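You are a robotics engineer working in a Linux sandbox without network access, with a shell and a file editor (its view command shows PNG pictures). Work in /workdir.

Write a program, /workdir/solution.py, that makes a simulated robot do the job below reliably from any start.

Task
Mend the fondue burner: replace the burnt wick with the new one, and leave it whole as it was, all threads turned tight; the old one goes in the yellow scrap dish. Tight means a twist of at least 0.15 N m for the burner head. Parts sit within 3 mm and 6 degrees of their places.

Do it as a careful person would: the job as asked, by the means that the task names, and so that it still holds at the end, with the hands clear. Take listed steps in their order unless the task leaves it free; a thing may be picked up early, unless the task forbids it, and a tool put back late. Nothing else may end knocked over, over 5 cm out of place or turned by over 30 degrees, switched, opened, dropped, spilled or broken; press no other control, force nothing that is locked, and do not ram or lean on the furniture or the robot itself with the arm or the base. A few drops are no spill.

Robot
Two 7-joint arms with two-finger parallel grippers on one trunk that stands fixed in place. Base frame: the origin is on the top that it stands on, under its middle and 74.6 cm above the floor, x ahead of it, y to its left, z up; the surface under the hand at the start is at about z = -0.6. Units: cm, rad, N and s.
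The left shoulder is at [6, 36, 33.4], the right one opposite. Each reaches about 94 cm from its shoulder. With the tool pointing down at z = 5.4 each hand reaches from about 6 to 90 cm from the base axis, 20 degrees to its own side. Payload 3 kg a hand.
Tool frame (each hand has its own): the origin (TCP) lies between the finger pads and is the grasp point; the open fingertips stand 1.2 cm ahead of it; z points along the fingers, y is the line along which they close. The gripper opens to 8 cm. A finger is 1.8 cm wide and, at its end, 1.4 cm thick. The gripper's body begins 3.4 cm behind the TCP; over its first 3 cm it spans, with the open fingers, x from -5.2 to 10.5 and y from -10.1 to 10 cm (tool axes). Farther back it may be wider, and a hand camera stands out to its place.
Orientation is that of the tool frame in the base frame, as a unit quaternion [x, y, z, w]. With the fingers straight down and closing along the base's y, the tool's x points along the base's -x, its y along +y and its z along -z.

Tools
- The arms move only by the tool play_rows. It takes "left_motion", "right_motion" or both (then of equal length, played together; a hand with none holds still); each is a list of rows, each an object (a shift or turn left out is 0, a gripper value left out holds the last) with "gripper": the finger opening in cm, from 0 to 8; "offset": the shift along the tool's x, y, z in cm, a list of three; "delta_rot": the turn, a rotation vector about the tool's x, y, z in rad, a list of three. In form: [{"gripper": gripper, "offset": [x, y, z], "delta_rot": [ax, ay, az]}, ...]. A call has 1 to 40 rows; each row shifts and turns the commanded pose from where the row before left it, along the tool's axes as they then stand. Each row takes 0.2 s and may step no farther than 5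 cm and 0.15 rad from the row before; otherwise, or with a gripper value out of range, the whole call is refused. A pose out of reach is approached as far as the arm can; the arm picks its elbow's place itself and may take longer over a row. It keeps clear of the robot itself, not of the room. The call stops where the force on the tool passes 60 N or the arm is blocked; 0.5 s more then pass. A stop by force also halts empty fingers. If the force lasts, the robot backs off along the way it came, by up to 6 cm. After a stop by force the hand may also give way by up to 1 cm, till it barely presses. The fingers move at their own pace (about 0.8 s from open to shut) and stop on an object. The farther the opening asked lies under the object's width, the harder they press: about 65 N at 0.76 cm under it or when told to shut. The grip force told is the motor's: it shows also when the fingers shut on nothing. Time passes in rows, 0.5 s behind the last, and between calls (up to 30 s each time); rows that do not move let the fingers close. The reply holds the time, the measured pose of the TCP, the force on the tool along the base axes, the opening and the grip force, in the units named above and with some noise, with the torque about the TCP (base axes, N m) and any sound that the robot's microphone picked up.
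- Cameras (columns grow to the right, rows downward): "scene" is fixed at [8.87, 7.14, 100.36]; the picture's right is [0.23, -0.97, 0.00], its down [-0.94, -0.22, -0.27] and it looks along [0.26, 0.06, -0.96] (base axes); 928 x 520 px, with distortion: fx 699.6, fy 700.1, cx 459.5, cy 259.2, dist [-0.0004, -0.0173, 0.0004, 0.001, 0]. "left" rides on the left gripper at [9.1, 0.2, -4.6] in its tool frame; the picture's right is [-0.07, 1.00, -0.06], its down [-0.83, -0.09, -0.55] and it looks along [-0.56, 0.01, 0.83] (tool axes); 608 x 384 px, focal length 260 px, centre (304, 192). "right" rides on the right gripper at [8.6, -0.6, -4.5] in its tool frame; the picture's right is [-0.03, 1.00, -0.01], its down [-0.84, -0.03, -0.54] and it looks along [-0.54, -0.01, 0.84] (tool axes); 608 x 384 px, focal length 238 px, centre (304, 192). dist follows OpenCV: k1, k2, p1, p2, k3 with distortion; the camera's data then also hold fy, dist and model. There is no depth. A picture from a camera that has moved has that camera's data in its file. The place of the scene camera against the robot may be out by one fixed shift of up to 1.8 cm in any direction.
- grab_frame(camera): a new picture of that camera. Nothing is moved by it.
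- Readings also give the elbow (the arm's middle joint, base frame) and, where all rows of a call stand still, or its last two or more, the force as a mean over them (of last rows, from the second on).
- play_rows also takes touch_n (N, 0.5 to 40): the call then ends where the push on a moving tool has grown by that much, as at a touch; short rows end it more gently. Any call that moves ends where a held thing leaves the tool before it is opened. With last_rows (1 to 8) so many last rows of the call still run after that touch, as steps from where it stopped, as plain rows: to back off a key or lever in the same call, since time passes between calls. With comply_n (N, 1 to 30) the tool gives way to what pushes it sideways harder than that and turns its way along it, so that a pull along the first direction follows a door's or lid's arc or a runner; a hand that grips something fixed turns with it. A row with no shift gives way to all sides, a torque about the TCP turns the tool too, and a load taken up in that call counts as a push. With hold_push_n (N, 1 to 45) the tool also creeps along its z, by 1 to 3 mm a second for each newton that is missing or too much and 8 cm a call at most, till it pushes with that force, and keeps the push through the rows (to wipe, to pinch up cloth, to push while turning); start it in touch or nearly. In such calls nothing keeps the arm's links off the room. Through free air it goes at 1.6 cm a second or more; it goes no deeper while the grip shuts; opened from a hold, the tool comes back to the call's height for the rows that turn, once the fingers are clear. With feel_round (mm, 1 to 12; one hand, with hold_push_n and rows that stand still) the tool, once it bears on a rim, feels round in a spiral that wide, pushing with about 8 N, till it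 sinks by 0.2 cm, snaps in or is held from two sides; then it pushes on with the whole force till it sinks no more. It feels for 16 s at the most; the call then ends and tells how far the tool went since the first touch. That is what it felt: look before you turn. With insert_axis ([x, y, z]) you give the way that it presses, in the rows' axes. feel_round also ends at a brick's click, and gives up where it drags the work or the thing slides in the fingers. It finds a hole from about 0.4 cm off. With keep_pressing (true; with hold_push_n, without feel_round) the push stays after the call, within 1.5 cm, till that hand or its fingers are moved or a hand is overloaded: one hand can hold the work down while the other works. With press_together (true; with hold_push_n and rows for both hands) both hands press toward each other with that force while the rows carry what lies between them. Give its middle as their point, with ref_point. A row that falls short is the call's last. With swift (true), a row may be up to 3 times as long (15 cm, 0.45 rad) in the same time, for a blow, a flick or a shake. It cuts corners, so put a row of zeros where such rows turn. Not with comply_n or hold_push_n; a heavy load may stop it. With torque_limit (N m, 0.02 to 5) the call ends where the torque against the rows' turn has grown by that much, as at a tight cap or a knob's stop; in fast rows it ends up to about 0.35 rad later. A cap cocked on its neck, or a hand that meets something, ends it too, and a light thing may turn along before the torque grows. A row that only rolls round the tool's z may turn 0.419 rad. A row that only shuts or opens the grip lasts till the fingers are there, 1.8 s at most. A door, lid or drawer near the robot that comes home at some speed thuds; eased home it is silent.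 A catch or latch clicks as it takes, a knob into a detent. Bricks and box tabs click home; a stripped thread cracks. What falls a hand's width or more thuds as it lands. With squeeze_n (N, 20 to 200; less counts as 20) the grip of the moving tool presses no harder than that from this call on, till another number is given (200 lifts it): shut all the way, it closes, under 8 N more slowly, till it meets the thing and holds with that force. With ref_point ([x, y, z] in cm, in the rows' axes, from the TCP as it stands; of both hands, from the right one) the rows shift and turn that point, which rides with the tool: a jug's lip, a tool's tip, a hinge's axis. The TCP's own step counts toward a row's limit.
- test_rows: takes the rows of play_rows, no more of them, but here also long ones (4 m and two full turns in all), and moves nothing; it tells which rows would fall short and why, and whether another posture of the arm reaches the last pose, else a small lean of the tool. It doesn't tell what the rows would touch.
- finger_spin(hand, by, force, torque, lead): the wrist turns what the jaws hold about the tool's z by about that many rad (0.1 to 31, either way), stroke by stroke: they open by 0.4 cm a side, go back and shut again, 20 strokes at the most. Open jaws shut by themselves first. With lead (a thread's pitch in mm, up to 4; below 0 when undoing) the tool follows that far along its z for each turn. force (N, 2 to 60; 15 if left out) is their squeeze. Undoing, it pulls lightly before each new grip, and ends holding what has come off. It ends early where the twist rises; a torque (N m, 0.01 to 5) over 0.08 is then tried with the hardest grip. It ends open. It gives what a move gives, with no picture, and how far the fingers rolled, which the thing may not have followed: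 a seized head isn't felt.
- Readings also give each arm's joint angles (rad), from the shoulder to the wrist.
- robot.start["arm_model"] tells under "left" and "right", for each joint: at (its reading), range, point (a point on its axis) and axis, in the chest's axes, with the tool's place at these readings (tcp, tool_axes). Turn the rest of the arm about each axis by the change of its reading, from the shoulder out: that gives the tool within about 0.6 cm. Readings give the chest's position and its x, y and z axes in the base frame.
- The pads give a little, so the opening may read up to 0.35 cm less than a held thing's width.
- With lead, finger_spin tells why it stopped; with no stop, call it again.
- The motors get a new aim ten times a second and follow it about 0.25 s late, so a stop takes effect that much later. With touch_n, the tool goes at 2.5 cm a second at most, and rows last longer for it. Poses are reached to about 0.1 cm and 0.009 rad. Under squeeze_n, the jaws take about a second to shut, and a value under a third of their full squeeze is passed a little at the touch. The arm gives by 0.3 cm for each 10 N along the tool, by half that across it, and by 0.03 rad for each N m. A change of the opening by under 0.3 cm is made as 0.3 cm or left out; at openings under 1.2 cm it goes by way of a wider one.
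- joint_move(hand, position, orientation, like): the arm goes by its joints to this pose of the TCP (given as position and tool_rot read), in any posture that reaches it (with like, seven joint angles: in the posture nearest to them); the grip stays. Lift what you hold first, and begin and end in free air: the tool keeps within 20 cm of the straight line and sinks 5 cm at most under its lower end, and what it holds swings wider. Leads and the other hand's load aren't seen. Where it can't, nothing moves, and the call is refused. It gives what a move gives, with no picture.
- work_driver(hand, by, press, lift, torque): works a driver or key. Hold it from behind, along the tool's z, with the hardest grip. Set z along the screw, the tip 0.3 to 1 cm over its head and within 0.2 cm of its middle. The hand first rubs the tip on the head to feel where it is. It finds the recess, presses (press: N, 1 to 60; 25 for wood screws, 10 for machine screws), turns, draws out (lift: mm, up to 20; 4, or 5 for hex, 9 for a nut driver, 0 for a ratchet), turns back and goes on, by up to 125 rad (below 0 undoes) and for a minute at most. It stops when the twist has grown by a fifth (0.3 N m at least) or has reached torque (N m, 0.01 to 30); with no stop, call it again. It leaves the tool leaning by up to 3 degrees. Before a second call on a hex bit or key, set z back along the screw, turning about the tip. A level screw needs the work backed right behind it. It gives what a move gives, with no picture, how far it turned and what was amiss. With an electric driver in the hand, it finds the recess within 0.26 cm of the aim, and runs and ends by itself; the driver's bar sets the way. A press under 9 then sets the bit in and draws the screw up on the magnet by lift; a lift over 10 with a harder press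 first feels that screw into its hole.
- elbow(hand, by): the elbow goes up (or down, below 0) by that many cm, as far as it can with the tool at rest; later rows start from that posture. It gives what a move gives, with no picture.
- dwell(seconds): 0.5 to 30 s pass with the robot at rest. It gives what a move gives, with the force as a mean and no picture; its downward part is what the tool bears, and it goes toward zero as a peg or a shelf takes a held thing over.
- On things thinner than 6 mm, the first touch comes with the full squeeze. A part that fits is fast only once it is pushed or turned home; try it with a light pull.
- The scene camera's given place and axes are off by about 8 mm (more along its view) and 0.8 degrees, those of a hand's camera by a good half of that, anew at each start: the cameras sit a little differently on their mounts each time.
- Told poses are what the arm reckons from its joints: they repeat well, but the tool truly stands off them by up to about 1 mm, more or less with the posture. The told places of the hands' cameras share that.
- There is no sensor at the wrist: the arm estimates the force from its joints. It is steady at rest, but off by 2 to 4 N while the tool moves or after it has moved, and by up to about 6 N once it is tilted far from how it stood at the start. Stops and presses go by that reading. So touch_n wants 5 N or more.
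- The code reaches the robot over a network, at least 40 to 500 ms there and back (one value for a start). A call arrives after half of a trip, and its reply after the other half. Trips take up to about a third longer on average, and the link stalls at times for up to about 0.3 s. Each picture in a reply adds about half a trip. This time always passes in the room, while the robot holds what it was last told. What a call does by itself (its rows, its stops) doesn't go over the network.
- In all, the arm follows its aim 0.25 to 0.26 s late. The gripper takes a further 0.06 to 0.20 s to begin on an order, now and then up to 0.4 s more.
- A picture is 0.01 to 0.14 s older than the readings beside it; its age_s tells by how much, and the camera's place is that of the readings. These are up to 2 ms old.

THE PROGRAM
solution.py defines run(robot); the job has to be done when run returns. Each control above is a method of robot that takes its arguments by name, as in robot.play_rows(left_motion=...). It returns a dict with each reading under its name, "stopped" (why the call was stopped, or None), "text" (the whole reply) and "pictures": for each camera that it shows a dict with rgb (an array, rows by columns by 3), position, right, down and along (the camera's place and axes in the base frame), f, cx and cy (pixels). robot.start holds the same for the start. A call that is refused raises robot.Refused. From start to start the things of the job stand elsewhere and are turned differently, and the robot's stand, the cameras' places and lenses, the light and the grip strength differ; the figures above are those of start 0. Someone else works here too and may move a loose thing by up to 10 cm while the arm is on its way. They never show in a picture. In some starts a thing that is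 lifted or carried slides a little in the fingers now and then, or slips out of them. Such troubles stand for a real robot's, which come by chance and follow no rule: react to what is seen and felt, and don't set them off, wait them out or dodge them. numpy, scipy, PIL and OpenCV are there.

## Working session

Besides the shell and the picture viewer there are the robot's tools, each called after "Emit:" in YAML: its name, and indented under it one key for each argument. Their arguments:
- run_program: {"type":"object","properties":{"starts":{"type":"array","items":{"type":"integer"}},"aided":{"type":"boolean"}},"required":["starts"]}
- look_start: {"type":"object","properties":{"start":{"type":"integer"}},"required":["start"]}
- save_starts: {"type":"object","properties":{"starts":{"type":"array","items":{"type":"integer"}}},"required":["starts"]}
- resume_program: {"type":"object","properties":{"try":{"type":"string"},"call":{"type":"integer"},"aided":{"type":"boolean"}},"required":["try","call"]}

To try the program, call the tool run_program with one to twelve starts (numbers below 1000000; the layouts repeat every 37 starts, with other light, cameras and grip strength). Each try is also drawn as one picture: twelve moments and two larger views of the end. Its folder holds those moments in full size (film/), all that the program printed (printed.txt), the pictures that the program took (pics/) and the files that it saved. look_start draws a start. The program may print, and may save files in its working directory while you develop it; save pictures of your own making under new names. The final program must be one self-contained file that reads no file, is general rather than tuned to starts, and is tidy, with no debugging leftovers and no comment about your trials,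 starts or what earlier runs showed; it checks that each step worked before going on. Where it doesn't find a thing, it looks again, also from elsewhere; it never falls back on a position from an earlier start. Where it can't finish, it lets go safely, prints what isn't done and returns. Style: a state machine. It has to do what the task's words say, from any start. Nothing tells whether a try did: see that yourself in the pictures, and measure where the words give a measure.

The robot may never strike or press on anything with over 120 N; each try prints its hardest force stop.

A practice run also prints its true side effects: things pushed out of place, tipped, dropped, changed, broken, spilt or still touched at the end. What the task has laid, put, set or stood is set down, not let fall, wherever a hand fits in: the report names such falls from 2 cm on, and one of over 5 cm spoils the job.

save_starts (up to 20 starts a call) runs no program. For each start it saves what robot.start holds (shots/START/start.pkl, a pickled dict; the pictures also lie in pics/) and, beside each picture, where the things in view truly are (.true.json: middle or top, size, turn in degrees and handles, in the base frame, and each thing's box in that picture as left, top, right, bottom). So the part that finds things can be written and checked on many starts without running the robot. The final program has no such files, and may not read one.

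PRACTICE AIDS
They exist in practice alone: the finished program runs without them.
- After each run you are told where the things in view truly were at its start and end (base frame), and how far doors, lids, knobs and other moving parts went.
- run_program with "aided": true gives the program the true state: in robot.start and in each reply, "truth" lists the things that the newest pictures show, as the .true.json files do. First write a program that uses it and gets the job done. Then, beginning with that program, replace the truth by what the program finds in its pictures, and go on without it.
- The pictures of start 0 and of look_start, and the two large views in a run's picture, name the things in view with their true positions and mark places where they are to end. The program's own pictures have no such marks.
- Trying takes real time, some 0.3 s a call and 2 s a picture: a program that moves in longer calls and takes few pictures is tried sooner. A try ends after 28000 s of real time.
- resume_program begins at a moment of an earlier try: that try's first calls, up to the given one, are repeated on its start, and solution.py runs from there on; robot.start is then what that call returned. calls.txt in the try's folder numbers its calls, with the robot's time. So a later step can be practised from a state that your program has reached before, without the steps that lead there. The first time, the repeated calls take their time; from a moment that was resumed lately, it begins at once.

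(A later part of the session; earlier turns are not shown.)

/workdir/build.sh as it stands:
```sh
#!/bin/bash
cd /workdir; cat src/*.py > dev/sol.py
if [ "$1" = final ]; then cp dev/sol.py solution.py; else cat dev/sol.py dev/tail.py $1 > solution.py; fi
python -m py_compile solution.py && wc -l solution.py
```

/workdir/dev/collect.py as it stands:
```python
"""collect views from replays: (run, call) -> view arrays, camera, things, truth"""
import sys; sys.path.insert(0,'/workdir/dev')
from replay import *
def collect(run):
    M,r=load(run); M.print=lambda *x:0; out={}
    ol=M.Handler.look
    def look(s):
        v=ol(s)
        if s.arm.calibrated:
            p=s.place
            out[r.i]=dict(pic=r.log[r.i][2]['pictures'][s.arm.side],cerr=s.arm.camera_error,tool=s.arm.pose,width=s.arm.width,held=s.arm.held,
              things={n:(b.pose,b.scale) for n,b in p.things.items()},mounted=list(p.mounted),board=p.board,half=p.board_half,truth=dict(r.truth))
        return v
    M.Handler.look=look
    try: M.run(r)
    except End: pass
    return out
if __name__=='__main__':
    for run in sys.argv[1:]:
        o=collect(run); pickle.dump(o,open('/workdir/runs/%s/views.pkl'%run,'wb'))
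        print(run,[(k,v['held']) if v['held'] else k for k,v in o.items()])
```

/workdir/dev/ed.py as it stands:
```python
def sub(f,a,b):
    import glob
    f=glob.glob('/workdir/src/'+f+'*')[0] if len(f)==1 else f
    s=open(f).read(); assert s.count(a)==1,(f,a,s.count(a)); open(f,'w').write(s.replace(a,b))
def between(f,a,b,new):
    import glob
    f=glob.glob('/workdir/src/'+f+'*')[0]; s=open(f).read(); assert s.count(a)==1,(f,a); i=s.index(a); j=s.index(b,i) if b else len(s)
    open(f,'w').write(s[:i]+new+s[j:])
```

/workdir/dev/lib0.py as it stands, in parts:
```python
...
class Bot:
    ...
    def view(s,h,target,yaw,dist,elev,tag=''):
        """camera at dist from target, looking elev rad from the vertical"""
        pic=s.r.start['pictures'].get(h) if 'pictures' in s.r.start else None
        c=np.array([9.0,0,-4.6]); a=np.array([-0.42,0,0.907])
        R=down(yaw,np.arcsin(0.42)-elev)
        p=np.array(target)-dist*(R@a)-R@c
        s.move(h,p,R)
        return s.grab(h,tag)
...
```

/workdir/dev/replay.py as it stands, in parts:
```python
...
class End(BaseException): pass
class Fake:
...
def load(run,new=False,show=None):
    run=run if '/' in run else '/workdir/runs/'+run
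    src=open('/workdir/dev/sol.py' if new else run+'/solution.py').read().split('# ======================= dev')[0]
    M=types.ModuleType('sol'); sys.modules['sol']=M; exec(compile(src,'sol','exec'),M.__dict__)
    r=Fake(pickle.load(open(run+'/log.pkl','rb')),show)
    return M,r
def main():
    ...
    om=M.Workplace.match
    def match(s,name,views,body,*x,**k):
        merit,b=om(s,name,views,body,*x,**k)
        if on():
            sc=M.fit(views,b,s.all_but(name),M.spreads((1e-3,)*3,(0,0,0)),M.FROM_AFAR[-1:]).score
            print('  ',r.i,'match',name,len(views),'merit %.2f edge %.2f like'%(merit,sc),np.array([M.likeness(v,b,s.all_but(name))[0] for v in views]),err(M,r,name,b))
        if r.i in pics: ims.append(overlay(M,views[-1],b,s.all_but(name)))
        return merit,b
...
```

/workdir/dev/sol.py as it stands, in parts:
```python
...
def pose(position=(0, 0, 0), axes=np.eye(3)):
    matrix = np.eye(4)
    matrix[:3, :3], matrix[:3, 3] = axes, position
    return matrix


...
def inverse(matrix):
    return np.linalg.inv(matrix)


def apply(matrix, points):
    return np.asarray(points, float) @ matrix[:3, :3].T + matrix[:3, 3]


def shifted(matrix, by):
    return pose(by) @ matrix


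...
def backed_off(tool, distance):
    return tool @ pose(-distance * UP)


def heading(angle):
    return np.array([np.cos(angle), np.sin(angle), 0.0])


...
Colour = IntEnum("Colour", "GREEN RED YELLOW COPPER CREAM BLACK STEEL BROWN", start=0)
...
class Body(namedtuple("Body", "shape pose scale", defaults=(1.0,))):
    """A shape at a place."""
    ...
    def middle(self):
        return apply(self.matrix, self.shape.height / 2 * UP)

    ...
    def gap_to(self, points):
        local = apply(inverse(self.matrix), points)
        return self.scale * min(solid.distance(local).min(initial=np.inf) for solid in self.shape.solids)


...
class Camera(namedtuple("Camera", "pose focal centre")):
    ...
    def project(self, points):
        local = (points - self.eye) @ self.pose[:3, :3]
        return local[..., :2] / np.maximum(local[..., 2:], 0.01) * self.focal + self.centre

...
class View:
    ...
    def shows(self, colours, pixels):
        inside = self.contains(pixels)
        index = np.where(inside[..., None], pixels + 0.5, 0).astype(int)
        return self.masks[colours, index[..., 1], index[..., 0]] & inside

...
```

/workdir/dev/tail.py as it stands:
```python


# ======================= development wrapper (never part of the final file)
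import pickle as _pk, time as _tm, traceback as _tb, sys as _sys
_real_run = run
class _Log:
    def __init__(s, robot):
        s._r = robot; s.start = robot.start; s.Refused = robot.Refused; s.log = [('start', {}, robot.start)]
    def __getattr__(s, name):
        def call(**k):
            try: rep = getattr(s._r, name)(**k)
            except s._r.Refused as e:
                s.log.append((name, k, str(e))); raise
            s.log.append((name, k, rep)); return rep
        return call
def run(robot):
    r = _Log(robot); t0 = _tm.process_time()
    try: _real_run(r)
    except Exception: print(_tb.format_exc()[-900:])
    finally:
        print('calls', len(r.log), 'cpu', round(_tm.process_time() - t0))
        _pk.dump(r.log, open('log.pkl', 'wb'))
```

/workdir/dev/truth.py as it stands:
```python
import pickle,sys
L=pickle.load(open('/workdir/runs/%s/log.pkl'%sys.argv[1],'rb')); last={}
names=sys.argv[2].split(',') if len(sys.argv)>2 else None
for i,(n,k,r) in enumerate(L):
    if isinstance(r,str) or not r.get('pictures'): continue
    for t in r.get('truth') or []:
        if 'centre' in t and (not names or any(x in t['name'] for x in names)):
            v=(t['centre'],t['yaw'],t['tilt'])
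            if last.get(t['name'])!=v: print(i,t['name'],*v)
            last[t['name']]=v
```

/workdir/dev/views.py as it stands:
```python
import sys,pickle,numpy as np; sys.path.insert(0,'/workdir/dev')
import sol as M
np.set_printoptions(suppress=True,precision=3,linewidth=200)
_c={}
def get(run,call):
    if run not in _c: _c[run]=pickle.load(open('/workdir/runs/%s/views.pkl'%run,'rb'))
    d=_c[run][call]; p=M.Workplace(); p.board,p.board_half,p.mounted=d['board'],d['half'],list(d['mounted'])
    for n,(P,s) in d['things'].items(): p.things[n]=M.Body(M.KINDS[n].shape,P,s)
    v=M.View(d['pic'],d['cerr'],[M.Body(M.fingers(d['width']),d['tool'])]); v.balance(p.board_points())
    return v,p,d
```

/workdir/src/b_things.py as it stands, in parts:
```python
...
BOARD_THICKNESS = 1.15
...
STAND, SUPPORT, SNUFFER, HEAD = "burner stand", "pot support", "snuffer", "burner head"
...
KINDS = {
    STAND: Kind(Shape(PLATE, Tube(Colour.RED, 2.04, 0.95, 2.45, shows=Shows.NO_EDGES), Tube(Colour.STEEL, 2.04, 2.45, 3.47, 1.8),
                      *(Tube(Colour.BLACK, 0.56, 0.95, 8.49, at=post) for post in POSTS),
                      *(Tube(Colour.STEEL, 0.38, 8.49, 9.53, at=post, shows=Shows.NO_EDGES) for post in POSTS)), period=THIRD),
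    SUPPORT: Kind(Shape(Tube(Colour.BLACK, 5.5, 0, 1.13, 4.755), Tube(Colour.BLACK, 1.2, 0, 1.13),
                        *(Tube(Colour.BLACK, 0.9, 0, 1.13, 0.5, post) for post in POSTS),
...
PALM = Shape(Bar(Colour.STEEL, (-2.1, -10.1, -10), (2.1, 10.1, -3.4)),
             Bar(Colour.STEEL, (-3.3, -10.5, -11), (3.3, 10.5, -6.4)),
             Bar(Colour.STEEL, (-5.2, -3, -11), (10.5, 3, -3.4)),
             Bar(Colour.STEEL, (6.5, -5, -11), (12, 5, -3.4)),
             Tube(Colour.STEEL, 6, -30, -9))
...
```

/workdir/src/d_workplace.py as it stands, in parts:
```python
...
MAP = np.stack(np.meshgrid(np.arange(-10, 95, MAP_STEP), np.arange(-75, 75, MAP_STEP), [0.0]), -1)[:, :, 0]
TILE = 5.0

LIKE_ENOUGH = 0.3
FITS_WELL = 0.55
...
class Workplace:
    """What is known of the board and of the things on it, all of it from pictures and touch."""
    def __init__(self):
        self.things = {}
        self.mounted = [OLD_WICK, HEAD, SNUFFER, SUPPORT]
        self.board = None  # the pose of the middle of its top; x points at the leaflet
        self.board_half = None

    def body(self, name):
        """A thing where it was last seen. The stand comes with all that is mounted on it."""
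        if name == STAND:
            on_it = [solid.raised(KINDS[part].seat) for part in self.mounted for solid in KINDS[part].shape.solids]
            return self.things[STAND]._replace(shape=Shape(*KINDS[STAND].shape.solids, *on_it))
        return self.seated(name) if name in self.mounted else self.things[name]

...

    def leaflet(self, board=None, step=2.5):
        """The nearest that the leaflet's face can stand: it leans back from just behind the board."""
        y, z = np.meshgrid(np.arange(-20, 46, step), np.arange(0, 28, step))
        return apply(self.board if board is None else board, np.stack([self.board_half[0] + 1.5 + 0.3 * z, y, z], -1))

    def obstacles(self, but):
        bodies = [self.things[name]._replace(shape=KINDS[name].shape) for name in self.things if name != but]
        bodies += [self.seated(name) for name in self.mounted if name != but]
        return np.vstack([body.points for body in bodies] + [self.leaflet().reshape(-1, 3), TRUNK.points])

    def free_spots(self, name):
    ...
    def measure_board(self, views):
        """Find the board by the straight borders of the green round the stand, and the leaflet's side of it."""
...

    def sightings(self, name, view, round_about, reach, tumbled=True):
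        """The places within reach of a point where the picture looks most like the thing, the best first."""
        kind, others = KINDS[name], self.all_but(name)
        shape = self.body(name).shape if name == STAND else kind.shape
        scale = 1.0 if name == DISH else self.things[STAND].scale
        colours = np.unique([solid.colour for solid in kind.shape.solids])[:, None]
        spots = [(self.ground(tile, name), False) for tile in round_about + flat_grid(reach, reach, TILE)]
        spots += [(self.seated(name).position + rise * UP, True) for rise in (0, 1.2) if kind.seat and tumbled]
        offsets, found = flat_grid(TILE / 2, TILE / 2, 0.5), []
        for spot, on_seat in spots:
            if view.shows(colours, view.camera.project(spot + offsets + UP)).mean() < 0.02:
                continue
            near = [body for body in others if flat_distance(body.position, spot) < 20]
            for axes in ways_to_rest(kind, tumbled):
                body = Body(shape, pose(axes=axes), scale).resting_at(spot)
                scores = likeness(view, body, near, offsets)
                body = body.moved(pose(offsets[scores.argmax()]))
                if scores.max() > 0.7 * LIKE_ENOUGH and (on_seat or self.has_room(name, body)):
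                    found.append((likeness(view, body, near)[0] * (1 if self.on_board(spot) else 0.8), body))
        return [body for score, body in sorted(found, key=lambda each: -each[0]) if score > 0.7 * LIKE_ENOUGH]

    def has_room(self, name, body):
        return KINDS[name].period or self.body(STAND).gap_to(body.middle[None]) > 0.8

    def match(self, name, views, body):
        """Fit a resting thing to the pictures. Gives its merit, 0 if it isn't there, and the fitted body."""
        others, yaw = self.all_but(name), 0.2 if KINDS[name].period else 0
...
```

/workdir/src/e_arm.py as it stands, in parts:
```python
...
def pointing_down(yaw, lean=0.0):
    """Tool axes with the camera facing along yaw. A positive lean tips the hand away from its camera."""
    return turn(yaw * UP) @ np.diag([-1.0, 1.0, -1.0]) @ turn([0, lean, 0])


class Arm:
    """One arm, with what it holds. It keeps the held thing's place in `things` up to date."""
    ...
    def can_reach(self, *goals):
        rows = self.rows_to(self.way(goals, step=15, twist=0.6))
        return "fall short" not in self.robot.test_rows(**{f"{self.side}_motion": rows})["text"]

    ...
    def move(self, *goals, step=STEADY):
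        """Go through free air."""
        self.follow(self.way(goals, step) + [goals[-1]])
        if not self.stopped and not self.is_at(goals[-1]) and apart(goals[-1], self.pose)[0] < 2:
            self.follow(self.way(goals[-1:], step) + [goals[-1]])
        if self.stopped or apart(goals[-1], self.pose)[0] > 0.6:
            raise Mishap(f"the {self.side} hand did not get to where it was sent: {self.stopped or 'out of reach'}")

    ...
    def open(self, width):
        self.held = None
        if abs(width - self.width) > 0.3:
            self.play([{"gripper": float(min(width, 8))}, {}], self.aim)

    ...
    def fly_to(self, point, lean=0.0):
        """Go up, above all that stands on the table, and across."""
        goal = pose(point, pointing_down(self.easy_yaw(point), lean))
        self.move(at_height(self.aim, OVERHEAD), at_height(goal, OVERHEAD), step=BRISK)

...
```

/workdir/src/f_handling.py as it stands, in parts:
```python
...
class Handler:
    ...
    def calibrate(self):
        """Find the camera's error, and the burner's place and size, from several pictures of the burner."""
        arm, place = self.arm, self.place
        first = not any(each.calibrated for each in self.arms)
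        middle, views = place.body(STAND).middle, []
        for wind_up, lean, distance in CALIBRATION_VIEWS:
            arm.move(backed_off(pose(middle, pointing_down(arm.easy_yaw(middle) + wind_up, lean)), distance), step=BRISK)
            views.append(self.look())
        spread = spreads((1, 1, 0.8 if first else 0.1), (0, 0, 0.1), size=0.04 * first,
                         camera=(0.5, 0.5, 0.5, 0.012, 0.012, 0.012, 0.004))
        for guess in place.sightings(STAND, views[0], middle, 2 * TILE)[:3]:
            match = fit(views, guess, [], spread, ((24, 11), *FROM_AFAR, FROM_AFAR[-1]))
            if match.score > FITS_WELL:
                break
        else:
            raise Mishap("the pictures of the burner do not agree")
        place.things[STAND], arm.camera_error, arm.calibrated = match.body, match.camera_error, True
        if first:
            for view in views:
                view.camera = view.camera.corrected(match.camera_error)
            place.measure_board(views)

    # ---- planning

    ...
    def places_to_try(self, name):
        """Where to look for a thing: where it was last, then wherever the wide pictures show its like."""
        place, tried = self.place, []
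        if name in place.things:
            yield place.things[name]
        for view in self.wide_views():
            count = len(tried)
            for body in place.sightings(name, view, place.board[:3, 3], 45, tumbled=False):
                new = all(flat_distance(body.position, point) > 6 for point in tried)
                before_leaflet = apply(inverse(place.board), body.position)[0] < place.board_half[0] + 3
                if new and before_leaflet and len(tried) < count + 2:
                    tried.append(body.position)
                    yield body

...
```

Emit:
run_program:
  starts: [0,17,19,9,4]
  aided: true

```text
start 0: the program ran to its end; ended at 711 s after 359 calls; force stops 0; side effects: none; picture: runs/017_start0/film.png
truly, at the start (base frame, cm): new wick middle [28.9, 20.5, 2.0], turned 20.0 degrees; snuffer middle [35.2, 0.4, 7.4], turned -93.0 degrees; pot support middle [36.3, 0.3, 9.6], turned -93.0 degrees; burner head middle [35.2, 0.4, 4.9], turned -93.0 degrees; yellow scrap dish top [40.8, 22.6, 1.0], turned -110.0 degrees; fondue burner leaflet middle [63.1, 10.8, 12.7], turned -96.0 degrees; scrap dish middle [40.8, 22.6, 1.6], turned 70.0 degrees
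truly, at the end (base frame, cm): snuffer middle [35.1, -0.2, 7.4], turned -112.0 degrees; pot support middle [36.2, -0.6, 9.6], turned -104.0 degrees; burner head middle [35.1, -0.2, 4.9], turned 49.0 degrees; burnt wick middle [40.9, 22.5, 2.4], turned -30.0 degrees; yellow scrap dish top [40.8, 22.6, 1.0], turned -110.0 degrees
tight 0.12963068346553683 0.06 7 7 6 10 8 14 20 27 32 19 10 17 43 79
The new wick is in, the burner is whole with its head tight, and the burnt wick is in the dish.
calls 360 cpu 30

start 17: the program ran to its end; ended at 497 s after 915 calls; force stops 0; side effects: none; picture: runs/017_start17/film.png
truly, at the start (base frame, cm): new wick middle [11.7, 23.9, 1.0], turned -154.0 degrees; snuffer middle [31.0, 9.1, 7.6], turned -82.0 degrees; pot support middle [32.2, 9.3, 10.0], turned -82.0 degrees; burner head middle [31.0, 9.1, 5.1], turned -82.0 degrees; yellow scrap dish top [29.2, 27.0, 1.1], turned -172.0 degrees; fondue burner leaflet middle [57.9, 17.5, 12.8], turned -79.0 degrees; burner stand middle [31.0, 9.1, 5.6], turned -82.0 degrees; green work board middle [31.0, 9.1, 0.1], turned -82.0 degrees; scrap dish middle [29.2, 27.0, 1.7], turned 8.0 degrees
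truly, at the end (base frame, cm): new wick middle [11.7, 23.9, 1.0], turned -154.0 degrees; snuffer middle [36.7, -3.0, 2.1], turned -151.0 degrees; pot support middle [31.3, -13.1, 1.3], turned -90.0 degrees; burner head middle [23.4, -1.9, 2.6], turned 5.0 degrees; burnt wick middle [29.2, 27.1, 2.5], turned -90.0 degrees; yellow scrap dish top [29.2, 27.0, 1.1], turned -172.0 degrees
Trying to put the new wick in: there is no room for the right hand there.
Trying to put the new wick in: there is no room for the right hand there.
Trying to put the new wick in: there is no room for the right hand there.
Trying to put the new wick in: there is no room for the right hand there.
Trying to put the new wick in: there is no room for the right hand there.
Trying to put the new wick in: there is no room for the right hand there.
Trying to put the new wick in: there is no room for the right hand there.
Trying to put the new wick in: there is no room for the right hand there.
Not done: put the new wick in; screw the burner head on; tighten the burner head; put the snuffer back; put the pot support back; take the hands away.
calls 916 cpu 34

start 19: the program ran to its end; ended at 533 s after 313 calls; force stops 0; side effects: none; picture: runs/017_start19/film.png
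truly, at the start (base frame, cm): new wick middle [56.1, -22.6, 1.8], turned 36.0 degrees; snuffer middle [37.9, -20.7, 7.2], turned 149.0 degrees; pot support middle [37.4, -21.7, 9.5], turned 149.0 degrees; burner head middle [37.9, -20.7, 4.8], turned 149.0 degrees; yellow scrap dish top [58.8, -34.7, 0.8], turned 144.0 degrees; fondue burner leaflet middle [33.8, -50.2, 12.5], turned 149.0 degrees; burner stand middle [37.9, -20.7, 5.2], turned 149.0 degrees; green work board middle [37.9, -20.7, -0.2], turned 149.0 degrees; scrap dish middle [58.8, -34.7, 1.5], turned -36.0 degrees
truly, at the end (base frame, cm): new wick middle [56.1, -22.6, 1.8], turned 36.0 degrees; snuffer middle [33.1, -7.4, 1.8], turned -169.0 degrees; pot support middle [19.5, -7.5, 1.0], turned 170.0 degrees; burner head middle [25.5, -18.0, 2.3], turned -43.0 degrees; burnt wick middle [51.1, -18.2, 1.8], turned 111.0 degrees; yellow scrap dish top [58.8, -34.7, 0.8], turned 144.0 degrees; fondue burner leaflet middle [33.9, -50.1, 12.5], turned 149.0 degrees
Trying to put the burnt wick in the scrap dish: there is no room for the left hand there.
Trying to put the burnt wick in the scrap dish: there is no room for the left hand there.
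Trying to put the burnt wick in the scrap dish: there is no room for the left hand there.
Trying to put the burnt wick in the scrap dish: there is no room for the left hand there.
Trying to put the burnt wick in the scrap dish: there is no room for the left hand there.
Trying to put the burnt wick in the scrap dish: there is no room for the left hand there.
Trying to put the burnt wick in the scrap dish: there is no room for the left hand there.
Trying to put the burnt wick in the scrap dish: there is no room for the left hand there.
Not done: put the burnt wick in the scrap dish; put the new wick in; screw the burner head on; tighten the burner head; put the snuffer back; put the pot support back; take the hands away.
calls 314 cpu 29

start 9: the program ran to its end; ended at 615 s after 377 calls; force stops 0; side effects: none; picture: runs/017_start9/film.png
truly, at the start (base frame, cm): new wick middle [19.8, 18.4, 2.4], turned -174.0 degrees; snuffer middle [28.2, 0.6, 7.9], turned -91.0 degrees; pot support middle [29.3, 0.6, 10.3], turned -91.0 degrees; burner head middle [28.2, 0.6, 5.4], turned -91.0 degrees; yellow scrap dish top [29.7, 24.3, 1.3], turned -85.0 degrees; fondue burner leaflet middle [55.6, 12.3, 13.1], turned -92.0 degrees; scrap dish middle [29.7, 24.3, 2.0], turned 95.0 degrees; burner stand middle [28.2, 0.6, 5.8], turned -91.0 degrees; green work board middle [28.2, 0.6, 0.4], turned -91.0 degrees
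truly, at the end (base frame, cm): snuffer middle [28.4, 0.9, 7.9], turned -92.0 degrees; pot support middle [29.5, 0.7, 10.3], turned -94.0 degrees; burner head middle [28.4, 0.8, 5.4], turned -168.0 degrees; burnt wick middle [29.7, 24.3, 2.8], turned -70.0 degrees; yellow scrap dish top [29.7, 24.3, 1.3], turned -85.0 degrees
tight -0.1600252117809594 0.0 13 19 11 15 20 17 11 15 15 17 23 33 34 31 35 35 51 104
The new wick is in, the burner is whole with its head tight, and the burnt wick is in the dish.
calls 378 cpu 38

start 4: the program ran to its end; ended at 498 s after 266 calls; force stops 0; side effects: none; picture: runs/017_start4/film.png
truly, at the start (base frame, cm): new wick middle [13.3, 18.3, 1.2], turned -35.0 degrees; snuffer middle [29.1, 1.8, 7.3], turned -89.0 degrees; pot support middle [30.2, 1.9, 9.7], turned -89.0 degrees; burner head middle [29.1, 1.8, 4.8], turned -89.0 degrees; yellow scrap dish top [30.2, 26.7, 0.7], turned 6.0 degrees; fondue burner leaflet middle [58.3, 10.9, 12.4], turned -89.0 degrees; scrap dish middle [30.2, 26.7, 1.4], turned -174.0 degrees
truly, at the end (base frame, cm): new wick middle [13.3, 18.3, 1.2], turned -35.0 degrees; snuffer middle [22.2, -10.7, 1.7], turned -129.0 degrees; pot support middle [33.6, -21.5, 0.9], turned -90.0 degrees; burner head middle [20.3, -17.8, 2.2], turned -110.0 degrees; burnt wick middle [39.8, 24.6, 2.1], turned 114.0 degrees; yellow scrap dish top [30.2, 26.7, 0.7], turned 6.0 degrees
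Trying to put the burnt wick in the scrap dish: the burnt wick slipped out of the fingers.
Trying to put the burnt wick in the scrap dish: there is no room for the right hand there.
Trying to put the burnt wick in the scrap dish: there is no room for the right hand there.
Trying to put the burnt wick in the scrap dish: there is no room for the right hand there.
Trying to put the burnt wick in the scrap dish: there is no room for the right hand there.
Trying to put the burnt wick in the scrap dish: there is no room for the right hand there.
Trying to put the burnt wick in the scrap dish: there is no room for the right hand there.
Trying to put the burnt wick in the scrap dish: there is no room for the right hand there.
Not done: put the burnt wick in the scrap dish; put the new wick in; screw the burner head on; tighten the burner head; put the snuffer back; put the pot support back; take the hands away.
calls 267 cpu 42
```

```bash
cd /workdir && python dev/truth.py 017_start0 stand,head | tail -8;  python dev/truth.py 017_start9 stand,head | tail -6; for s in 0 9; do python dev/replay.py 017_start$s -c 0,400 | grep -E "leant|spin|feel_round|feel_to<lower_onto_seat<fit_h" | cut -c1-230; done; echo ==17; python dev/replay.py 017_start17 -c 200,400 -m 200,400 | grep -v "feel_to\|move<" | cut -c1-200 | awk '/ test /{n++; if(n%12!=1) next} {print}' | tail -22; echo ==4;  python dev/replay.py 017_start4 -m 190,240 | cut -c1-160 | tail -22; python dev/truth.py 017_start4 burnt
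```

```text
164 burner head [38.8, -11.8, 5.1] -85.0 0
173 burner head [38.8, -11.8, 2.4] -85.0 0
251 burner head [35.2, 0.3, 14.0] -65.0 0
254 burner head [35.2, 0.3, 8.2] -65.0 0
264 burner head [35.1, -0.3, 4.9] 69.0 0
264 burner stand [35.1, -0.3, 5.4] -102.0 0
303 burner head [35.1, -0.2, 4.9] 49.0 0
303 burner stand [35.1, -0.2, 5.4] -104.0 0
267 burner head [28.2, 0.7, 14.4] 59.0 1
270 burner head [28.2, 0.6, 8.6] 59.0 0
278 burner head [28.3, 0.7, 5.4] -146.0 0
278 burner stand [28.3, 0.7, 5.8] -93.0 0
319 burner head [28.4, 0.8, 5.4] -168.0 0
319 burner stand [28.4, 0.8, 5.8] -94.0 0
257 t469 r feel_to<lower_onto_seat<fit_head [35.24, 0.36, 9.29] F [-0.5, 0.3, -0.8] Tz 0.1 w 2.53 j3,7 0.442 -0.958  
258 t472 r feel_to<lower_onto_seat<fit_head [35.31, 0.3, 8.29] F [-1.4, 0.4, 0.3] Tz 0.08 w 2.53 j3,7 0.421 -0.935 row 12 (right hand): TOUCH 
259 t490 r feel_round<lower_onto_seat<fit_head [35.32, -0.03, 7.84] F [5.5, -0.4, 8.1] Tz -0.02 w 2.53 j3,7 0.414 -0.92  ['the right tool went since the first touch: [0.06, -0.31, 0.0]']
260 t492 r bear<feel_round<lower_onto_seat<fit_he [35.27, -0.05, 7.84] F [2.3, 2.6, 4.8] Tz 0.0 w 2.53 j3,7 0.414 -0.92  
261 t554 r spin<fit_head [35.13, -0.24, 7.3] F [-0.4, -0.2, 0.2] Tz 0.17 w 3.94 j3,7 -0.024 -0.382 the twist at the wrist rose to the torque asked for ['fingers rolled: 10.926', 'strokes: 6']
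324 t653 l feel_round<lower_onto_seat<fit<fit_snu [35.16, -0.16, 8.81] F [-2.2, 2.2, 1.6] Tz 0.11 w 1.31 j3,7 0.382 -1.274 row 3 (left hand): it sank and bears again, or is held from two sides; the commanded pose is now the measur
325 t655 l bear<feel_round<lower_onto_seat<fit<fi [35.17, -0.16, 8.81] F [-2.5, 2.2, 0.7] Tz 0.11 w 1.31 j3,7 0.382 -1.274  
273 t430 l feel_to<lower_onto_seat<fit_head [28.21, 0.63, 9.66] F [0.4, 0.3, 0.0] Tz -0.12 w 2.61 j3,7 0.157 -1.038  
274 t434 l feel_to<lower_onto_seat<fit_head [28.19, 0.69, 8.31] F [-2.3, 1.1, 1.2] Tz -0.13 w 2.61 j3,7 0.145 -1.016 row 15 (left hand): TOUCH 
275 t488 l spin<fit_head [28.28, 0.68, 7.78] F [0.2, 0.0, 0.2] Tz -0.2 w 4.09 j3,7 0.52 -1.363 the twist at the wrist rose to the torque asked for ['fingers rolled: 9.32', 'strokes: 6']
340 t565 l feel_round<lower_onto_seat<fit<fit_snu [28.32, 0.82, 9.2] F [-0.6, 0.8, -0.7] Tz -0.26 w 1.33 j3,7 0.759 -0.864 row 3 (left hand): it sank and bears again, or is held from two sides; the commanded pose is now the measur
341 t567 l bear<feel_round<lower_onto_seat<fit<fi [28.33, 0.82, 9.2] F [-1.2, 2.1, 3.7] Tz -0.25 w 1.33 j3,7 0.757 -0.864  
==17
   276 match new wick 1 merit 1.60 edge 1.00 like [0.91] err [-0.03  0.07  0.04] tilt 0/0
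277 t374 r open<grasp<pick_up<fit<fit_wick [18.39, 23.97, 14.63] F [-1.1, 1.4, 1.1] Tz 0.08 w 4.78 j3,7 0.154 0.949  
288 test right right hand would fall short: row 1, 2, 3 (row 1: the arm would meet the other arm; short by 0.6 cm and 0.052 rad; no clear posture reaches the last pose from here)
300 test right right hand would fall short: row 1, 2, 3, 4, 5, 6, 7 (row 1: the arm would meet the other arm; short by 0.2 cm and 0.052 rad; no clear posture reaches the last pose from 
312 test right right hand would fall short: row 2, 3, 4, 5, 6, 7, 8, 9 (row 2: the arm would meet the other arm; short by 1.0 cm and 0.401 rad; no clear posture reaches the last pose fr
324 test right right hand would fall short: row 2, 3, 4, 5, 6, 7, 8 (row 2: the arm would meet the other arm; short by 1.4 cm and 0.506 rad; no clear posture reaches the last pose from 
336 test right right hand would fall short: row 2, 3, 4, 5, 6, 7, 8, 9, 10 (row 2: the arm would meet the other arm; short by 0.6 cm and 0.367 rad; no clear posture reaches the last pos
   >>> 337 Trying to put the new wick in: there is no room for the right hand there.
349 test right right hand would fall short: row 2, 3 (row 2: the arm would meet the other arm; short by 3.2 cm and 0.349 rad; no clear posture reaches the last pose from here; it does w
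359 grab right look<look<look_at<find<grasp<pick_up
   359 match new wick 1 merit 1.62 edge 1.00 like [0.95] err [-0.03  0.08  0.06] tilt 0/0
365 test right right hand would fall short: row 1, 2, 3, 4, 5, 6, 7, 8 (row 1: the arm would meet the other arm; short by 0.7 cm and 0.297 rad; no clear posture reaches the last pose fr
377 test right right hand would fall short: row 1, 2, 3, 4, 5, 6 (row 1: the arm would meet the other arm; short by 1.1 cm and 0.314 rad; no clear posture reaches the last pose from her
389 test right right hand would fall short: row 1, 2, 3, 4, 5, 6 (row 1: the arm would meet the other arm; short by 1.1 cm and 0.349 rad; no clear posture reaches the last pose from her
   >>> 419 Trying to put the new wick in: there is no room for the right hand there.
   >>> 501 Trying to put the new wick in: there is no room for the right hand there.
   >>> 583 Trying to put the new wick in: there is no room for the right hand there.
   >>> 665 Trying to put the new wick in: there is no room for the right hand there.
   >>> 747 Trying to put the new wick in: there is no room for the right hand there.
   >>> 829 Trying to put the new wick in: there is no room for the right hand there.
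   >>> 911 Trying to put the new wick in: there is no room for the right hand there.
   >>> 915 Not done: put the new wick in; screw the burner head on; tighten the burner head; put the snuffer back; put the pot support back; take the hands away.
==4
   >>> 209 Trying to put the burnt wick in the scrap dish: there is no room for the right hand there.
   214 match scrap dish 1 merit 1.47 edge 0.83 like [0.94] err [-0.07  0.01  0.03] tilt 0/0 yaw -0.2
   218 match burnt wick 1 merit 1.45 edge 1.00 like [0.9] err [-0.03 -0.05 -0.11] tilt 90/90
   >>> 218 Trying to put the burnt wick in the scrap dish: there is no room for the right hand there.
   223 match scrap dish 1 merit 1.34 edge 0.73 like [0.89] err [-0.15 -0.01 -0.  ] tilt 0/0 yaw 0.1
   223 match scrap dish 1 merit 1.34 edge 0.73 like [0.89] err [-0.16 -0.01 -0.01] tilt 0/0 yaw 0.1
   223 match scrap dish 1 merit 1.36 edge 0.79 like [0.84] err [-0.05 -0.04 -0.03] tilt 0/0 yaw -3.2
   223 match scrap dish 1 merit 0.00 edge 0.12 like [0.58] err [-17.92  -4.81   0.03] tilt 0/0 yaw -42.2
   223 match scrap dish 1 merit 0.00 edge 0.24 like [0.57] err [-17.84  -4.    -0.09] tilt 0/0 yaw -43.1
   223 match scrap dish 1 merit 0.00 edge 0.12 like [0.62] err [-18.03  -5.44   0.  ] tilt 0/0 yaw -30.1
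   223 match scrap dish 1 merit 0.00 edge 0.11 like [0.6] err [-18.47  -4.66  -0.01] tilt 0/0 yaw 36.5
   223 match scrap dish 1 merit 0.00 edge 0.07 like [0.55] err [-16.78  -5.45  -0.11] tilt 0/0 yaw 12.1
   223 match scrap dish 1 merit 0.00 edge 0.09 like [0.51] err [-16.91  -4.6   -0.07] tilt 0/0 yaw 4.3
   227 match burnt wick 1 merit 1.45 edge 1.00 like [0.91] err [-0.03 -0.07 -0.12] tilt 90/90
   >>> 227 Trying to put the burnt wick in the scrap dish: there is no room for the right hand there.
   232 match scrap dish 1 merit 1.38 edge 0.76 like [0.88] err [-0.14 -0.02  0.  ] tilt 0/0 yaw -0.0
   236 match burnt wick 1 merit 1.46 edge 1.00 like [0.92] err [-0.05 -0.05 -0.12] tilt 90/90
   >>> 236 Trying to put the burnt wick in the scrap dish: there is no room for the right hand there.
   >>> 245 Trying to put the burnt wick in the scrap dish: there is no room for the right hand there.
   >>> 254 Trying to put the burnt wick in the scrap dish: there is no room for the right hand there.
   >>> 263 Trying to put the burnt wick in the scrap dish: there is no room for the right hand there.
   >>> 266 Not done: put the burnt wick in the scrap dish; put the new wick in; screw the burner head on; tighten the burner head; put the snuffer back; put the
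92 burnt wick [29.1, 1.9, 3.8] -88.0 0
110 burnt wick [29.1, 1.8, 3.8] -88.0 0
201 burnt wick [39.8, 24.6, 2.1] 114.0 90
```

```bash
cd /workdir && python dev/collect.py 017_start4 >/dev/null; python - <<'E'
import sys; sys.path.insert(0,'dev')
from views import *
import cv2
D=pickle.load(open('runs/017_start4/views.pkl','rb')); ims=[]
for c in [k for k in D if k>=200][:6]:
    v,p,d=get('017_start4',c); u=v.camera.project(np.array([39.8,24.6,2.1])); print(c,v.camera.eye)
    ims.append(cv2.resize(cv2.getRectSubPix((np.clip(v.rgb[...,::-1]*2,0,1)**.8*255).astype(np.uint8),(110,110),(float(u[0]),float(u[1]))),None,fx=3,fy=3,interpolation=cv2.INTER_CUBIC))
full=cv2.resize((get('017_start4',218)[0].rgb[...,::-1]*255).astype(np.uint8),(990,625))
cv2.imwrite('pics/m.png',np.vstack([np.hstack(ims[:3]),full]))
E
python dev/replay.py 017_start4 -c 186,201 | cut -c1-200
```

```text
201 [34.893 18.977 21.017]
205 [35.313  5.147 21.807]
208 [31.384 21.202 21.837]
214 [28.826 17.66  21.037]
218 [31.353 21.142 21.808]
223 [28.787 17.7   21.076]
186 grab right look<look<grasp<pick_up<scrap_wick
188 t372 r move<grasp<pick_up<scrap_wick [29.09, 1.75, 8.3] F [0.6, -0.2, 1.5] Tz 0.22 w 4.81 j3,7 0.356 -0.929  
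189 t374 r feel_to<close_on<grasp<pick_up [29.12, 1.74, 6.52] F [3.3, -2.8, 3.1] Tz 0.25 w 4.81 j3,7 0.319 -0.895  
190 t377 r feel_to<close_on<grasp<pick_up [29.13, 1.75, 5.35] F [2.1, -5.2, 1.8] Tz 0.27 w 4.81 j3,7 0.291 -0.869  
191 t380 r shut<close_on<grasp<pick_up<scrap_wick [29.13, 1.74, 5.34] F [2.2, -5.2, 1.9] Tz 0.26 w 3.44 j3,7 0.291 -0.869  
192 t382 r lift<pick_up<scrap_wick [29.07, 1.79, 8.57] F [3.6, -2.6, -1.7] Tz -0.06 w 3.44 j3,7 0.374 -0.941  
195 t386 r move<travel<put_in_dish<scrap_wick [30.52, 12.84, 14.75] F [2.3, -3.1, 0.7] Tz -0.03 w 2.22 j3,7 0.407 -0.878 row 9 (right hand): the held thing left the tool; the commanded pose is now the
   >>> 195 Trying to put the burnt wick in the scrap dish: the burnt wick slipped out of the fingers.
196 t387 r open<back_away<safely [30.49, 12.82, 14.74] F [2.4, -2.0, -0.2] Tz 0.09 w 3.21 j3,7 0.407 -0.876  
197 t390 r move<back_away<safely [30.5, 12.8, 18.77] F [1.9, -2.2, -1.4] Tz -0.1 w 3.21 j3,7 0.436 -0.918  
200 t393 r move<travel<look_at<find [30.12, 26.74, 16.41] F [1.2, -1.2, 2.8] Tz 0.12 w 3.21 j3,7 0.394 -0.721  
201 grab right look<look<look_at<find<scrap_wick
   >>> 209 Trying to put the burnt wick in the scrap dish: there is no room for the right hand there.
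   >>> 218 Trying to put the burnt wick in the scrap dish: there is no room for the right hand there.
   >>> 227 Trying to put the burnt wick in the scrap dish: there is no room for the right hand there.
   >>> 236 Trying to put the burnt wick in the scrap dish: there is no room for the right hand there.
   >>> 245 Trying to put the burnt wick in the scrap dish: there is no room for the right hand there.
   >>> 254 Trying to put the burnt wick in the scrap dish: there is no room for the right hand there.
   >>> 263 Trying to put the burnt wick in the scrap dish: there is no room for the right hand there.
   >>> 266 Not done: put the burnt wick in the scrap dish; put the new wick in; screw the burner head on; tighten the burner head; put the snuffer back; put the pot support back; take the hands away.
```

View /workdir/pics/m.png

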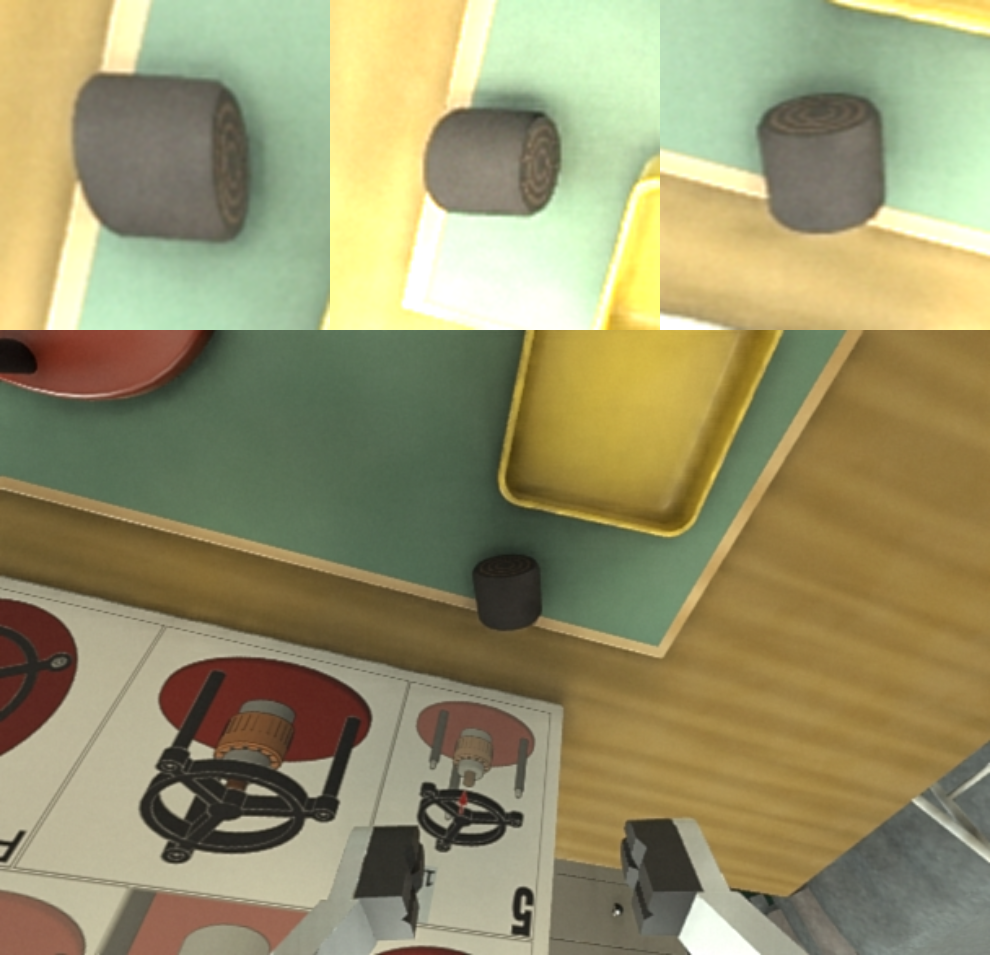

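```bash
cd /workdir && sed -n '/    # ---- planning/,/    # ---- looking/p' src/f_handling.py | head -5; python - <<'E'
import sys,re; sys.path.insert(0,'dev')
from ed import *
sub('d','''        self.board_half = None
''','''        self.board_half = None
        self.leaflet_gap = LEAST_LEAFLET_GAP
''')
sub('d','TILE = 5.0\n','TILE = 5.0\nLEAST_LEAFLET_GAP = 1.5\n')
between('d','    def leaflet(self','    def obstacles','''    def leaflet(self, board=None, step=2.5):
        """The nearest that the leaflet's face can stand: it leans back from its foot behind the board."""
        y, z = np.meshgrid(np.arange(-20, 46, step), np.arange(0, 28, step))
        face = np.stack([self.board_half[0] + self.leaflet_gap + 0.3 * z, y, z], -1)
        return apply(self.board if board is None else board, face)

    def before_leaflet(self, point):
        return apply(inverse(self.board), point)[0] < self.board_half[0] + self.leaflet_gap + 1.5

''')
sub('d','''    def sightings(''','''    def measure_leaflet(self, views):
        """See how far behind the board the first paper shows."""
        gaps = np.arange(LEAST_LEAFLET_GAP, 7, 0.25)
        strip = apply(self.board, [[(self.board_half[0] + gap + 0.5, y, -BOARD_THICKNESS) for y in range(-15, 40)]
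                                   for gap in gaps])
        votes = np.sum([view.shows(Colour.CREAM, view.camera.project(strip)) for view in views], axis=0)
        self.leaflet_gap = gaps[np.argmax(np.sum(votes > 1, axis=1) >= 4)]

    def sightings(''')
between('d','    def has_room','    def match(','''    def has_room(self, name, body):
        clear_of_stand = KINDS[name].period or self.body(STAND).gap_to(body.middle[None]) > 0.8
        return clear_of_stand and self.before_leaflet(body.middle)

''')
sub('f','''            place.measure_board(views)
''','''            place.measure_board(views)
            place.measure_leaflet(views)
''')
sub('f','''                before_leaflet = apply(inverse(place.board), body.position)[0] < place.board_half[0] + 3
                if new and before_leaflet and''','''                if new and''')
E
./build.sh
cat > dev/t_leaf.py <<'E'
import sys; sys.path.insert(0,'/workdir/dev')
from replay import *
for run in sys.argv[1:]:
    M,r=load(run); M.print=lambda *x:0; N,_=load(run,True)
    ob=M.Workplace.measure_board
    def mb(s,views):
        ob(s,views)
        if len(views)>1:
            N.Workplace.measure_leaflet(s,views); t=r.truth['fondue burner leaflet']; y=np.radians(t['yaw']+90)
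            ends=[M.apply(M.inverse(s.board),np.array(t['centre'])-t['size'][1]/2*M.heading(y)+k*21*M.heading(y+np.pi/2))[:2]-[s.board_half[0],0] for k in(-1,1)]
            print(run,s.board_half,s.leaflet_gap,ends); raise End()
    M.Workplace.measure_board=mb
    try: M.run(r)
    except End: pass
E
python dev/t_leaf.py 017_start0 017_start17 017_start19 017_start9 017_start4 014_start20
cat > dev/x1.py <<'E'
def run(robot):
    st=dict(robot.start); st['arm_model']={'right':{'point':[[6,-36,0]]}}
    class R:
        start=st; test_rows=robot.test_rows; play_rows=robot.play_rows
    arm=Arm(R,'right',{})
    arm.move(shifted(arm.aim,(14,-12,2)))
    col=np.array([(6,36,z) for z in range(0,40,2)],float)
    for P in ((11.7,23.9,2.5),(10,21,2.5)):
      P=np.array(P); print(P)
      for lean in (-.45,-.3,0,.15,.3,.45,.6,.75):
        o=''
        for yaw in np.arange(-30,241,15):
            t=pose(P,pointing_down(np.radians(yaw),lean)); a=(P-[6,36,0])*(1,1,0); a=a*(32/np.linalg.norm(a)-1)
            ok=arm.can_reach(shifted(backed_off(t,6),a),backed_off(t,6),backed_off(t,-.5))
            o+=' %4.1f%s'%(Body(PALM,t).gap_to(col),'+' if ok else ' ')
        print('%5.2f'%lean,o)
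E
./build.sh dev/x1.py
```

```text
    # ---- planning

    def gaps(self, tool, jaws, obstacles):
        """How far the hand's body and the fingers stay from the things round them and from the ground."""
        obstacles = obstacles[flat_distance(obstacles, tool[:3, 3]) < 25]
1506 solution.py
017_start0 [14.35 34.2 ] 2.5 [array([ 2.06, -8.81]), array([ 4.71, 33.11])]
017_start17 [14.4 33.3] 3.5 [array([  4.9, -18.1]), array([ 2.72, 23.84])]
017_start19 [13.55 34.2 ] 4.0 [array([ 4.01, -9.28]), array([ 4.02, 32.72])]
017_start9 [14.1  32.35] 3.0 [array([ 2.92, -8.62]), array([ 3.9 , 33.37])]
017_start4 [14.25 33.85] 5.5 [array([  5.54, -12.1 ]), array([ 5.65, 29.9 ])]
014_start20 [13.75 33.4 ] 4.5 [array([ 4.72, -8.4 ]), array([ 4.42, 33.6 ])]
1522 solution.py
```

Emit:
resume_program:
  try: "017_start17"
  call: 277

```text
start 17: the program ran to its end; ended at 414 s after 305 calls; force stops 0; side effects: none; picture: runs/018_start17/film.png
truly, at the start (base frame, cm): new wick middle [11.7, 23.9, 1.0], turned -154.0 degrees; snuffer middle [31.0, 9.1, 7.6], turned -82.0 degrees; pot support middle [32.2, 9.3, 10.0], turned -82.0 degrees; burner head middle [31.0, 9.1, 5.1], turned -82.0 degrees; yellow scrap dish top [29.2, 27.0, 1.1], turned -172.0 degrees; fondue burner leaflet middle [57.9, 17.5, 12.8], turned -79.0 degrees; burner stand middle [31.0, 9.1, 5.6], turned -82.0 degrees; green work board middle [31.0, 9.1, 0.1], turned -82.0 degrees; scrap dish middle [29.2, 27.0, 1.7], turned 8.0 degrees
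truly, at the end (base frame, cm): new wick middle [11.7, 23.9, 1.0], turned -154.0 degrees; snuffer middle [36.7, -3.0, 2.1], turned -151.0 degrees; pot support middle [31.3, -13.1, 1.3], turned -90.0 degrees; burner head middle [23.4, -1.9, 2.6], turned 5.0 degrees; burnt wick middle [29.2, 27.1, 2.5], turned -90.0 degrees; yellow scrap dish top [29.2, 27.0, 1.1], turned -172.0 degrees; burner stand middle [31.0, 9.3, 5.6], turned -82.0 degrees; green work board middle [31.0, 9.1, 0.1], turned -82.0 degrees; scrap dish middle [29.2, 27.0, 1.7], turned 8.0 degrees; fondue burner leaflet middle [57.9, 17.5, 12.8], turned -79.0 degrees
[11.7 23.9  2.5]
-0.45   1.6   1.2   1.6   2.7   3.0   4.8   7.3   9.0   9.3  10.0  10.1+  9.5   9.1   8.2   5.7   3.5   2.8   2.1   0.6 
-0.30   2.0   2.2   1.6   2.7   2.8   3.9   6.4   8.4   8.6   9.2   9.4   8.8   8.4   7.4   4.7   2.9   2.8   2.1   1.3 
 0.00   2.6   5.2   2.9   2.7   2.8   2.4   4.4   6.9   7.4   7.4   7.4   7.4   7.4   5.3   2.9   2.7   2.8   2.4   4.4 
 0.15   2.6   5.2   3.8   2.7   2.8   2.1   2.9   4.4   3.6   3.1   3.1   3.4   4.1   3.8   1.8   2.7   2.8   3.1   5.4 
 0.30   2.7   5.2   4.7   2.9   2.8   2.1   1.3   2.8   0.7  -0.4  -0.7  -0.0   2.0   2.2   1.6   2.7   2.8   3.9   6.0 
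 0.45   3.2   5.2   5.7   3.5   2.8   2.1   0.6   2.6  -0.3  -3.1  -3.1  -1.5   1.6   1.2   1.6   2.7   3.0   4.8   6.0 
 0.60   4.0   5.3   6.2   4.0   2.8   2.1   0.5   1.3  -0.3  -3.6  -4.9  -1.4   1.6   0.1   1.6   2.7   3.5   5.4   6.0 
 0.75   5.3   5.7   6.8   4.4   3.0   2.1   0.5   0.4  -0.3  -3.6  -4.8  -1.5   1.1  -0.3   1.6   2.7   3.8   5.9   6.2 
[10.  21.   2.5]
-0.45   3.4   3.0   4.5   5.0   5.9   8.1  10.6+ 11.3+ 11.8+ 12.3+ 11.8+ 11.3+ 10.6+  8.1   5.9   5.0   4.5   3.0   3.4 
-0.30   4.6   3.2   4.5   5.0   5.3   7.2   9.7+ 10.6+ 11.1+ 11.6+ 11.1+ 10.6+  9.7+  7.1   5.3   5.0   4.5   3.2   4.6 
 0.00   6.0   5.3   4.6   5.0   4.6   5.4   7.7   9.5   9.5   9.5   9.5   9.5   7.7   5.3   4.6   5.0   4.6   5.4   6.0 
 0.15   6.0   6.2   4.8   5.0   4.5   4.2   6.2   5.9   5.4   5.2   5.4   5.9   6.1   4.2   4.5   5.0   4.8   6.2   6.0 
 0.30   6.0+  7.1   5.3   5.0   4.5   3.2   4.6   3.1   1.6   1.1   1.6   3.1   4.6   3.2   4.5   5.0   5.3   7.2   6.0 
 0.45   6.3+  8.1   5.9   5.0   4.5   3.0   3.4   1.8  -0.8  -2.1  -0.8   1.8   3.4   3.0   4.5   5.0   5.9   8.1   6.2+
 0.60   6.7+  8.5   6.5   5.1   4.5   2.9   2.1   1.7  -2.0  -4.2  -2.0   1.8   2.1   3.0   4.5   5.1   6.5   8.4   6.7 
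 0.75   7.5+  8.6   6.9   5.4   4.5   2.9   1.2   1.8  -2.0  -5.4  -1.9   1.8   1.2   3.0   4.5   5.4   6.9   8.6   7.5
```

```bash
cd /workdir && head -c 1500 runs/010_start17/printed.txt; cat > dev/x1.py <<'E'
def run(robot):
    st=dict(robot.start); st['arm_model']={'right':{'point':[[6,-36,0]]},'left':{'point':[[6,36,0]]}}
    class R:
        start=st; test_rows=robot.test_rows; play_rows=robot.play_rows
    arm=Arm(R,'right',{}); L=Arm(R,'left',{})
    arm.move(shifted(arm.aim,(14,-20,2)))
    P=np.array((11.7,23.9,2.5))
    for b,rad in ((0,45),(0.55,38),(0.55,50),(1.1,38)):
      L.fly_to(L.shoulder+rad*heading(b)); print(b,rad,L.joints)
      for lean in (-.45,-.3,-.15,0,.3,.45,.6,.75):
        o=[]
        for yaw in (np.arange(60,181,15) if lean<=0 else np.arange(-180,61,15)):
            t=pose(P,pointing_down(np.radians(yaw),lean)); a=(P-[6,36,0])*(1,1,0); a=a*(32/np.linalg.norm(a)-1)
            if arm.can_reach(shifted(backed_off(t,4),a),backed_off(t,4),backed_off(t,-.3)): o.append(int(yaw))
        if o: print('   %5.2f'%lean,o)
E
./build.sh dev/x1.py
```

```text
move [41.55 56.22 42.  ] t 1.4 p [41.52, 56.19, 41.98] q [0.0, 1.0, 0.0, 0.0] F [0.2, -0.9, 0.1] T [0.19, 0.04, -0.1] w 8.0 0.0 j7 -0.517 stop  []
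move [36 56 48] t 3.0 p [36.02, 55.96, 48.02] q [-0.296, 0.955, -0.001, 0.0] F [-1.2, 0.0, 1.2] T [0.27, -0.05, -0.15] w 8.0 0.0 j7 -0.014 stop  []
[-0.649, -0.625, 0.045, 2.283, 0.028, 1.482, -0.014]
move [55.69  5.86 38.  ] t 4.0 p [55.65, 5.85, 38.04] q [0.0, 1.0, 0.0, 0.0] F [-0.7, 0.6, -2.1] T [0.07, -0.11, -0.12] w 8.0 0.0 j7 0.714 stop  []
move [28 12 22] t 7.4 p [27.99, 12.06, 21.89] q [0.717, -0.697, 0.002, -0.002] F [0.4, -0.6, 0.3] T [0.13, -0.18, 0.11] w 8.0 0.0 j7 -0.415 stop  []
grip 5.0 t 8.9 p [28.03, 12.01, 21.88] q [0.717, -0.697, 0.001, -0.002] F [0.4, -0.1, 0.2] T [0.05, -0.08, 0.04] w 4.99 0.2 j7 -0.417 stop  []
   T new wick {'centre': [11.7, 23.9, 1.0], 'size': [3.5, 3.5, 2.9], 'yaw': -154.0, 'tilt': 0, 'foot_top_z': [-0.4, 2.5]}
lean 0 dir -1.13 o8.2  o8.2  o8.2  o8.3  o8.2 
lean 0.15 dir -1.13 o3.3  o3.3  o3.3  o3.3  o3.2 
lean 0.15 dir -0.63 o3.4  o3.4  o3.4  o3.4  o3.4 
lean 0.3 dir -1.13 b2.5  b3.0  b2.6  b3.0  b2.6 
lean 0.3 dir -0.63 b0.6  b3.9  b4.0  b3.9  b4.0 
lean 0.45 dir -1.13  ok    ok    ok    ok    ok  
lean 0.45 dir -0.63 b2.9  b0.6  b0.7  b0.7  b0.6 
lean 0.6 dir -1.13  ok    ok    ok    ok    ok  
lean 0.6 dir -0.63  ok    ok    ok    ok    ok  
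1521 solution.py
```

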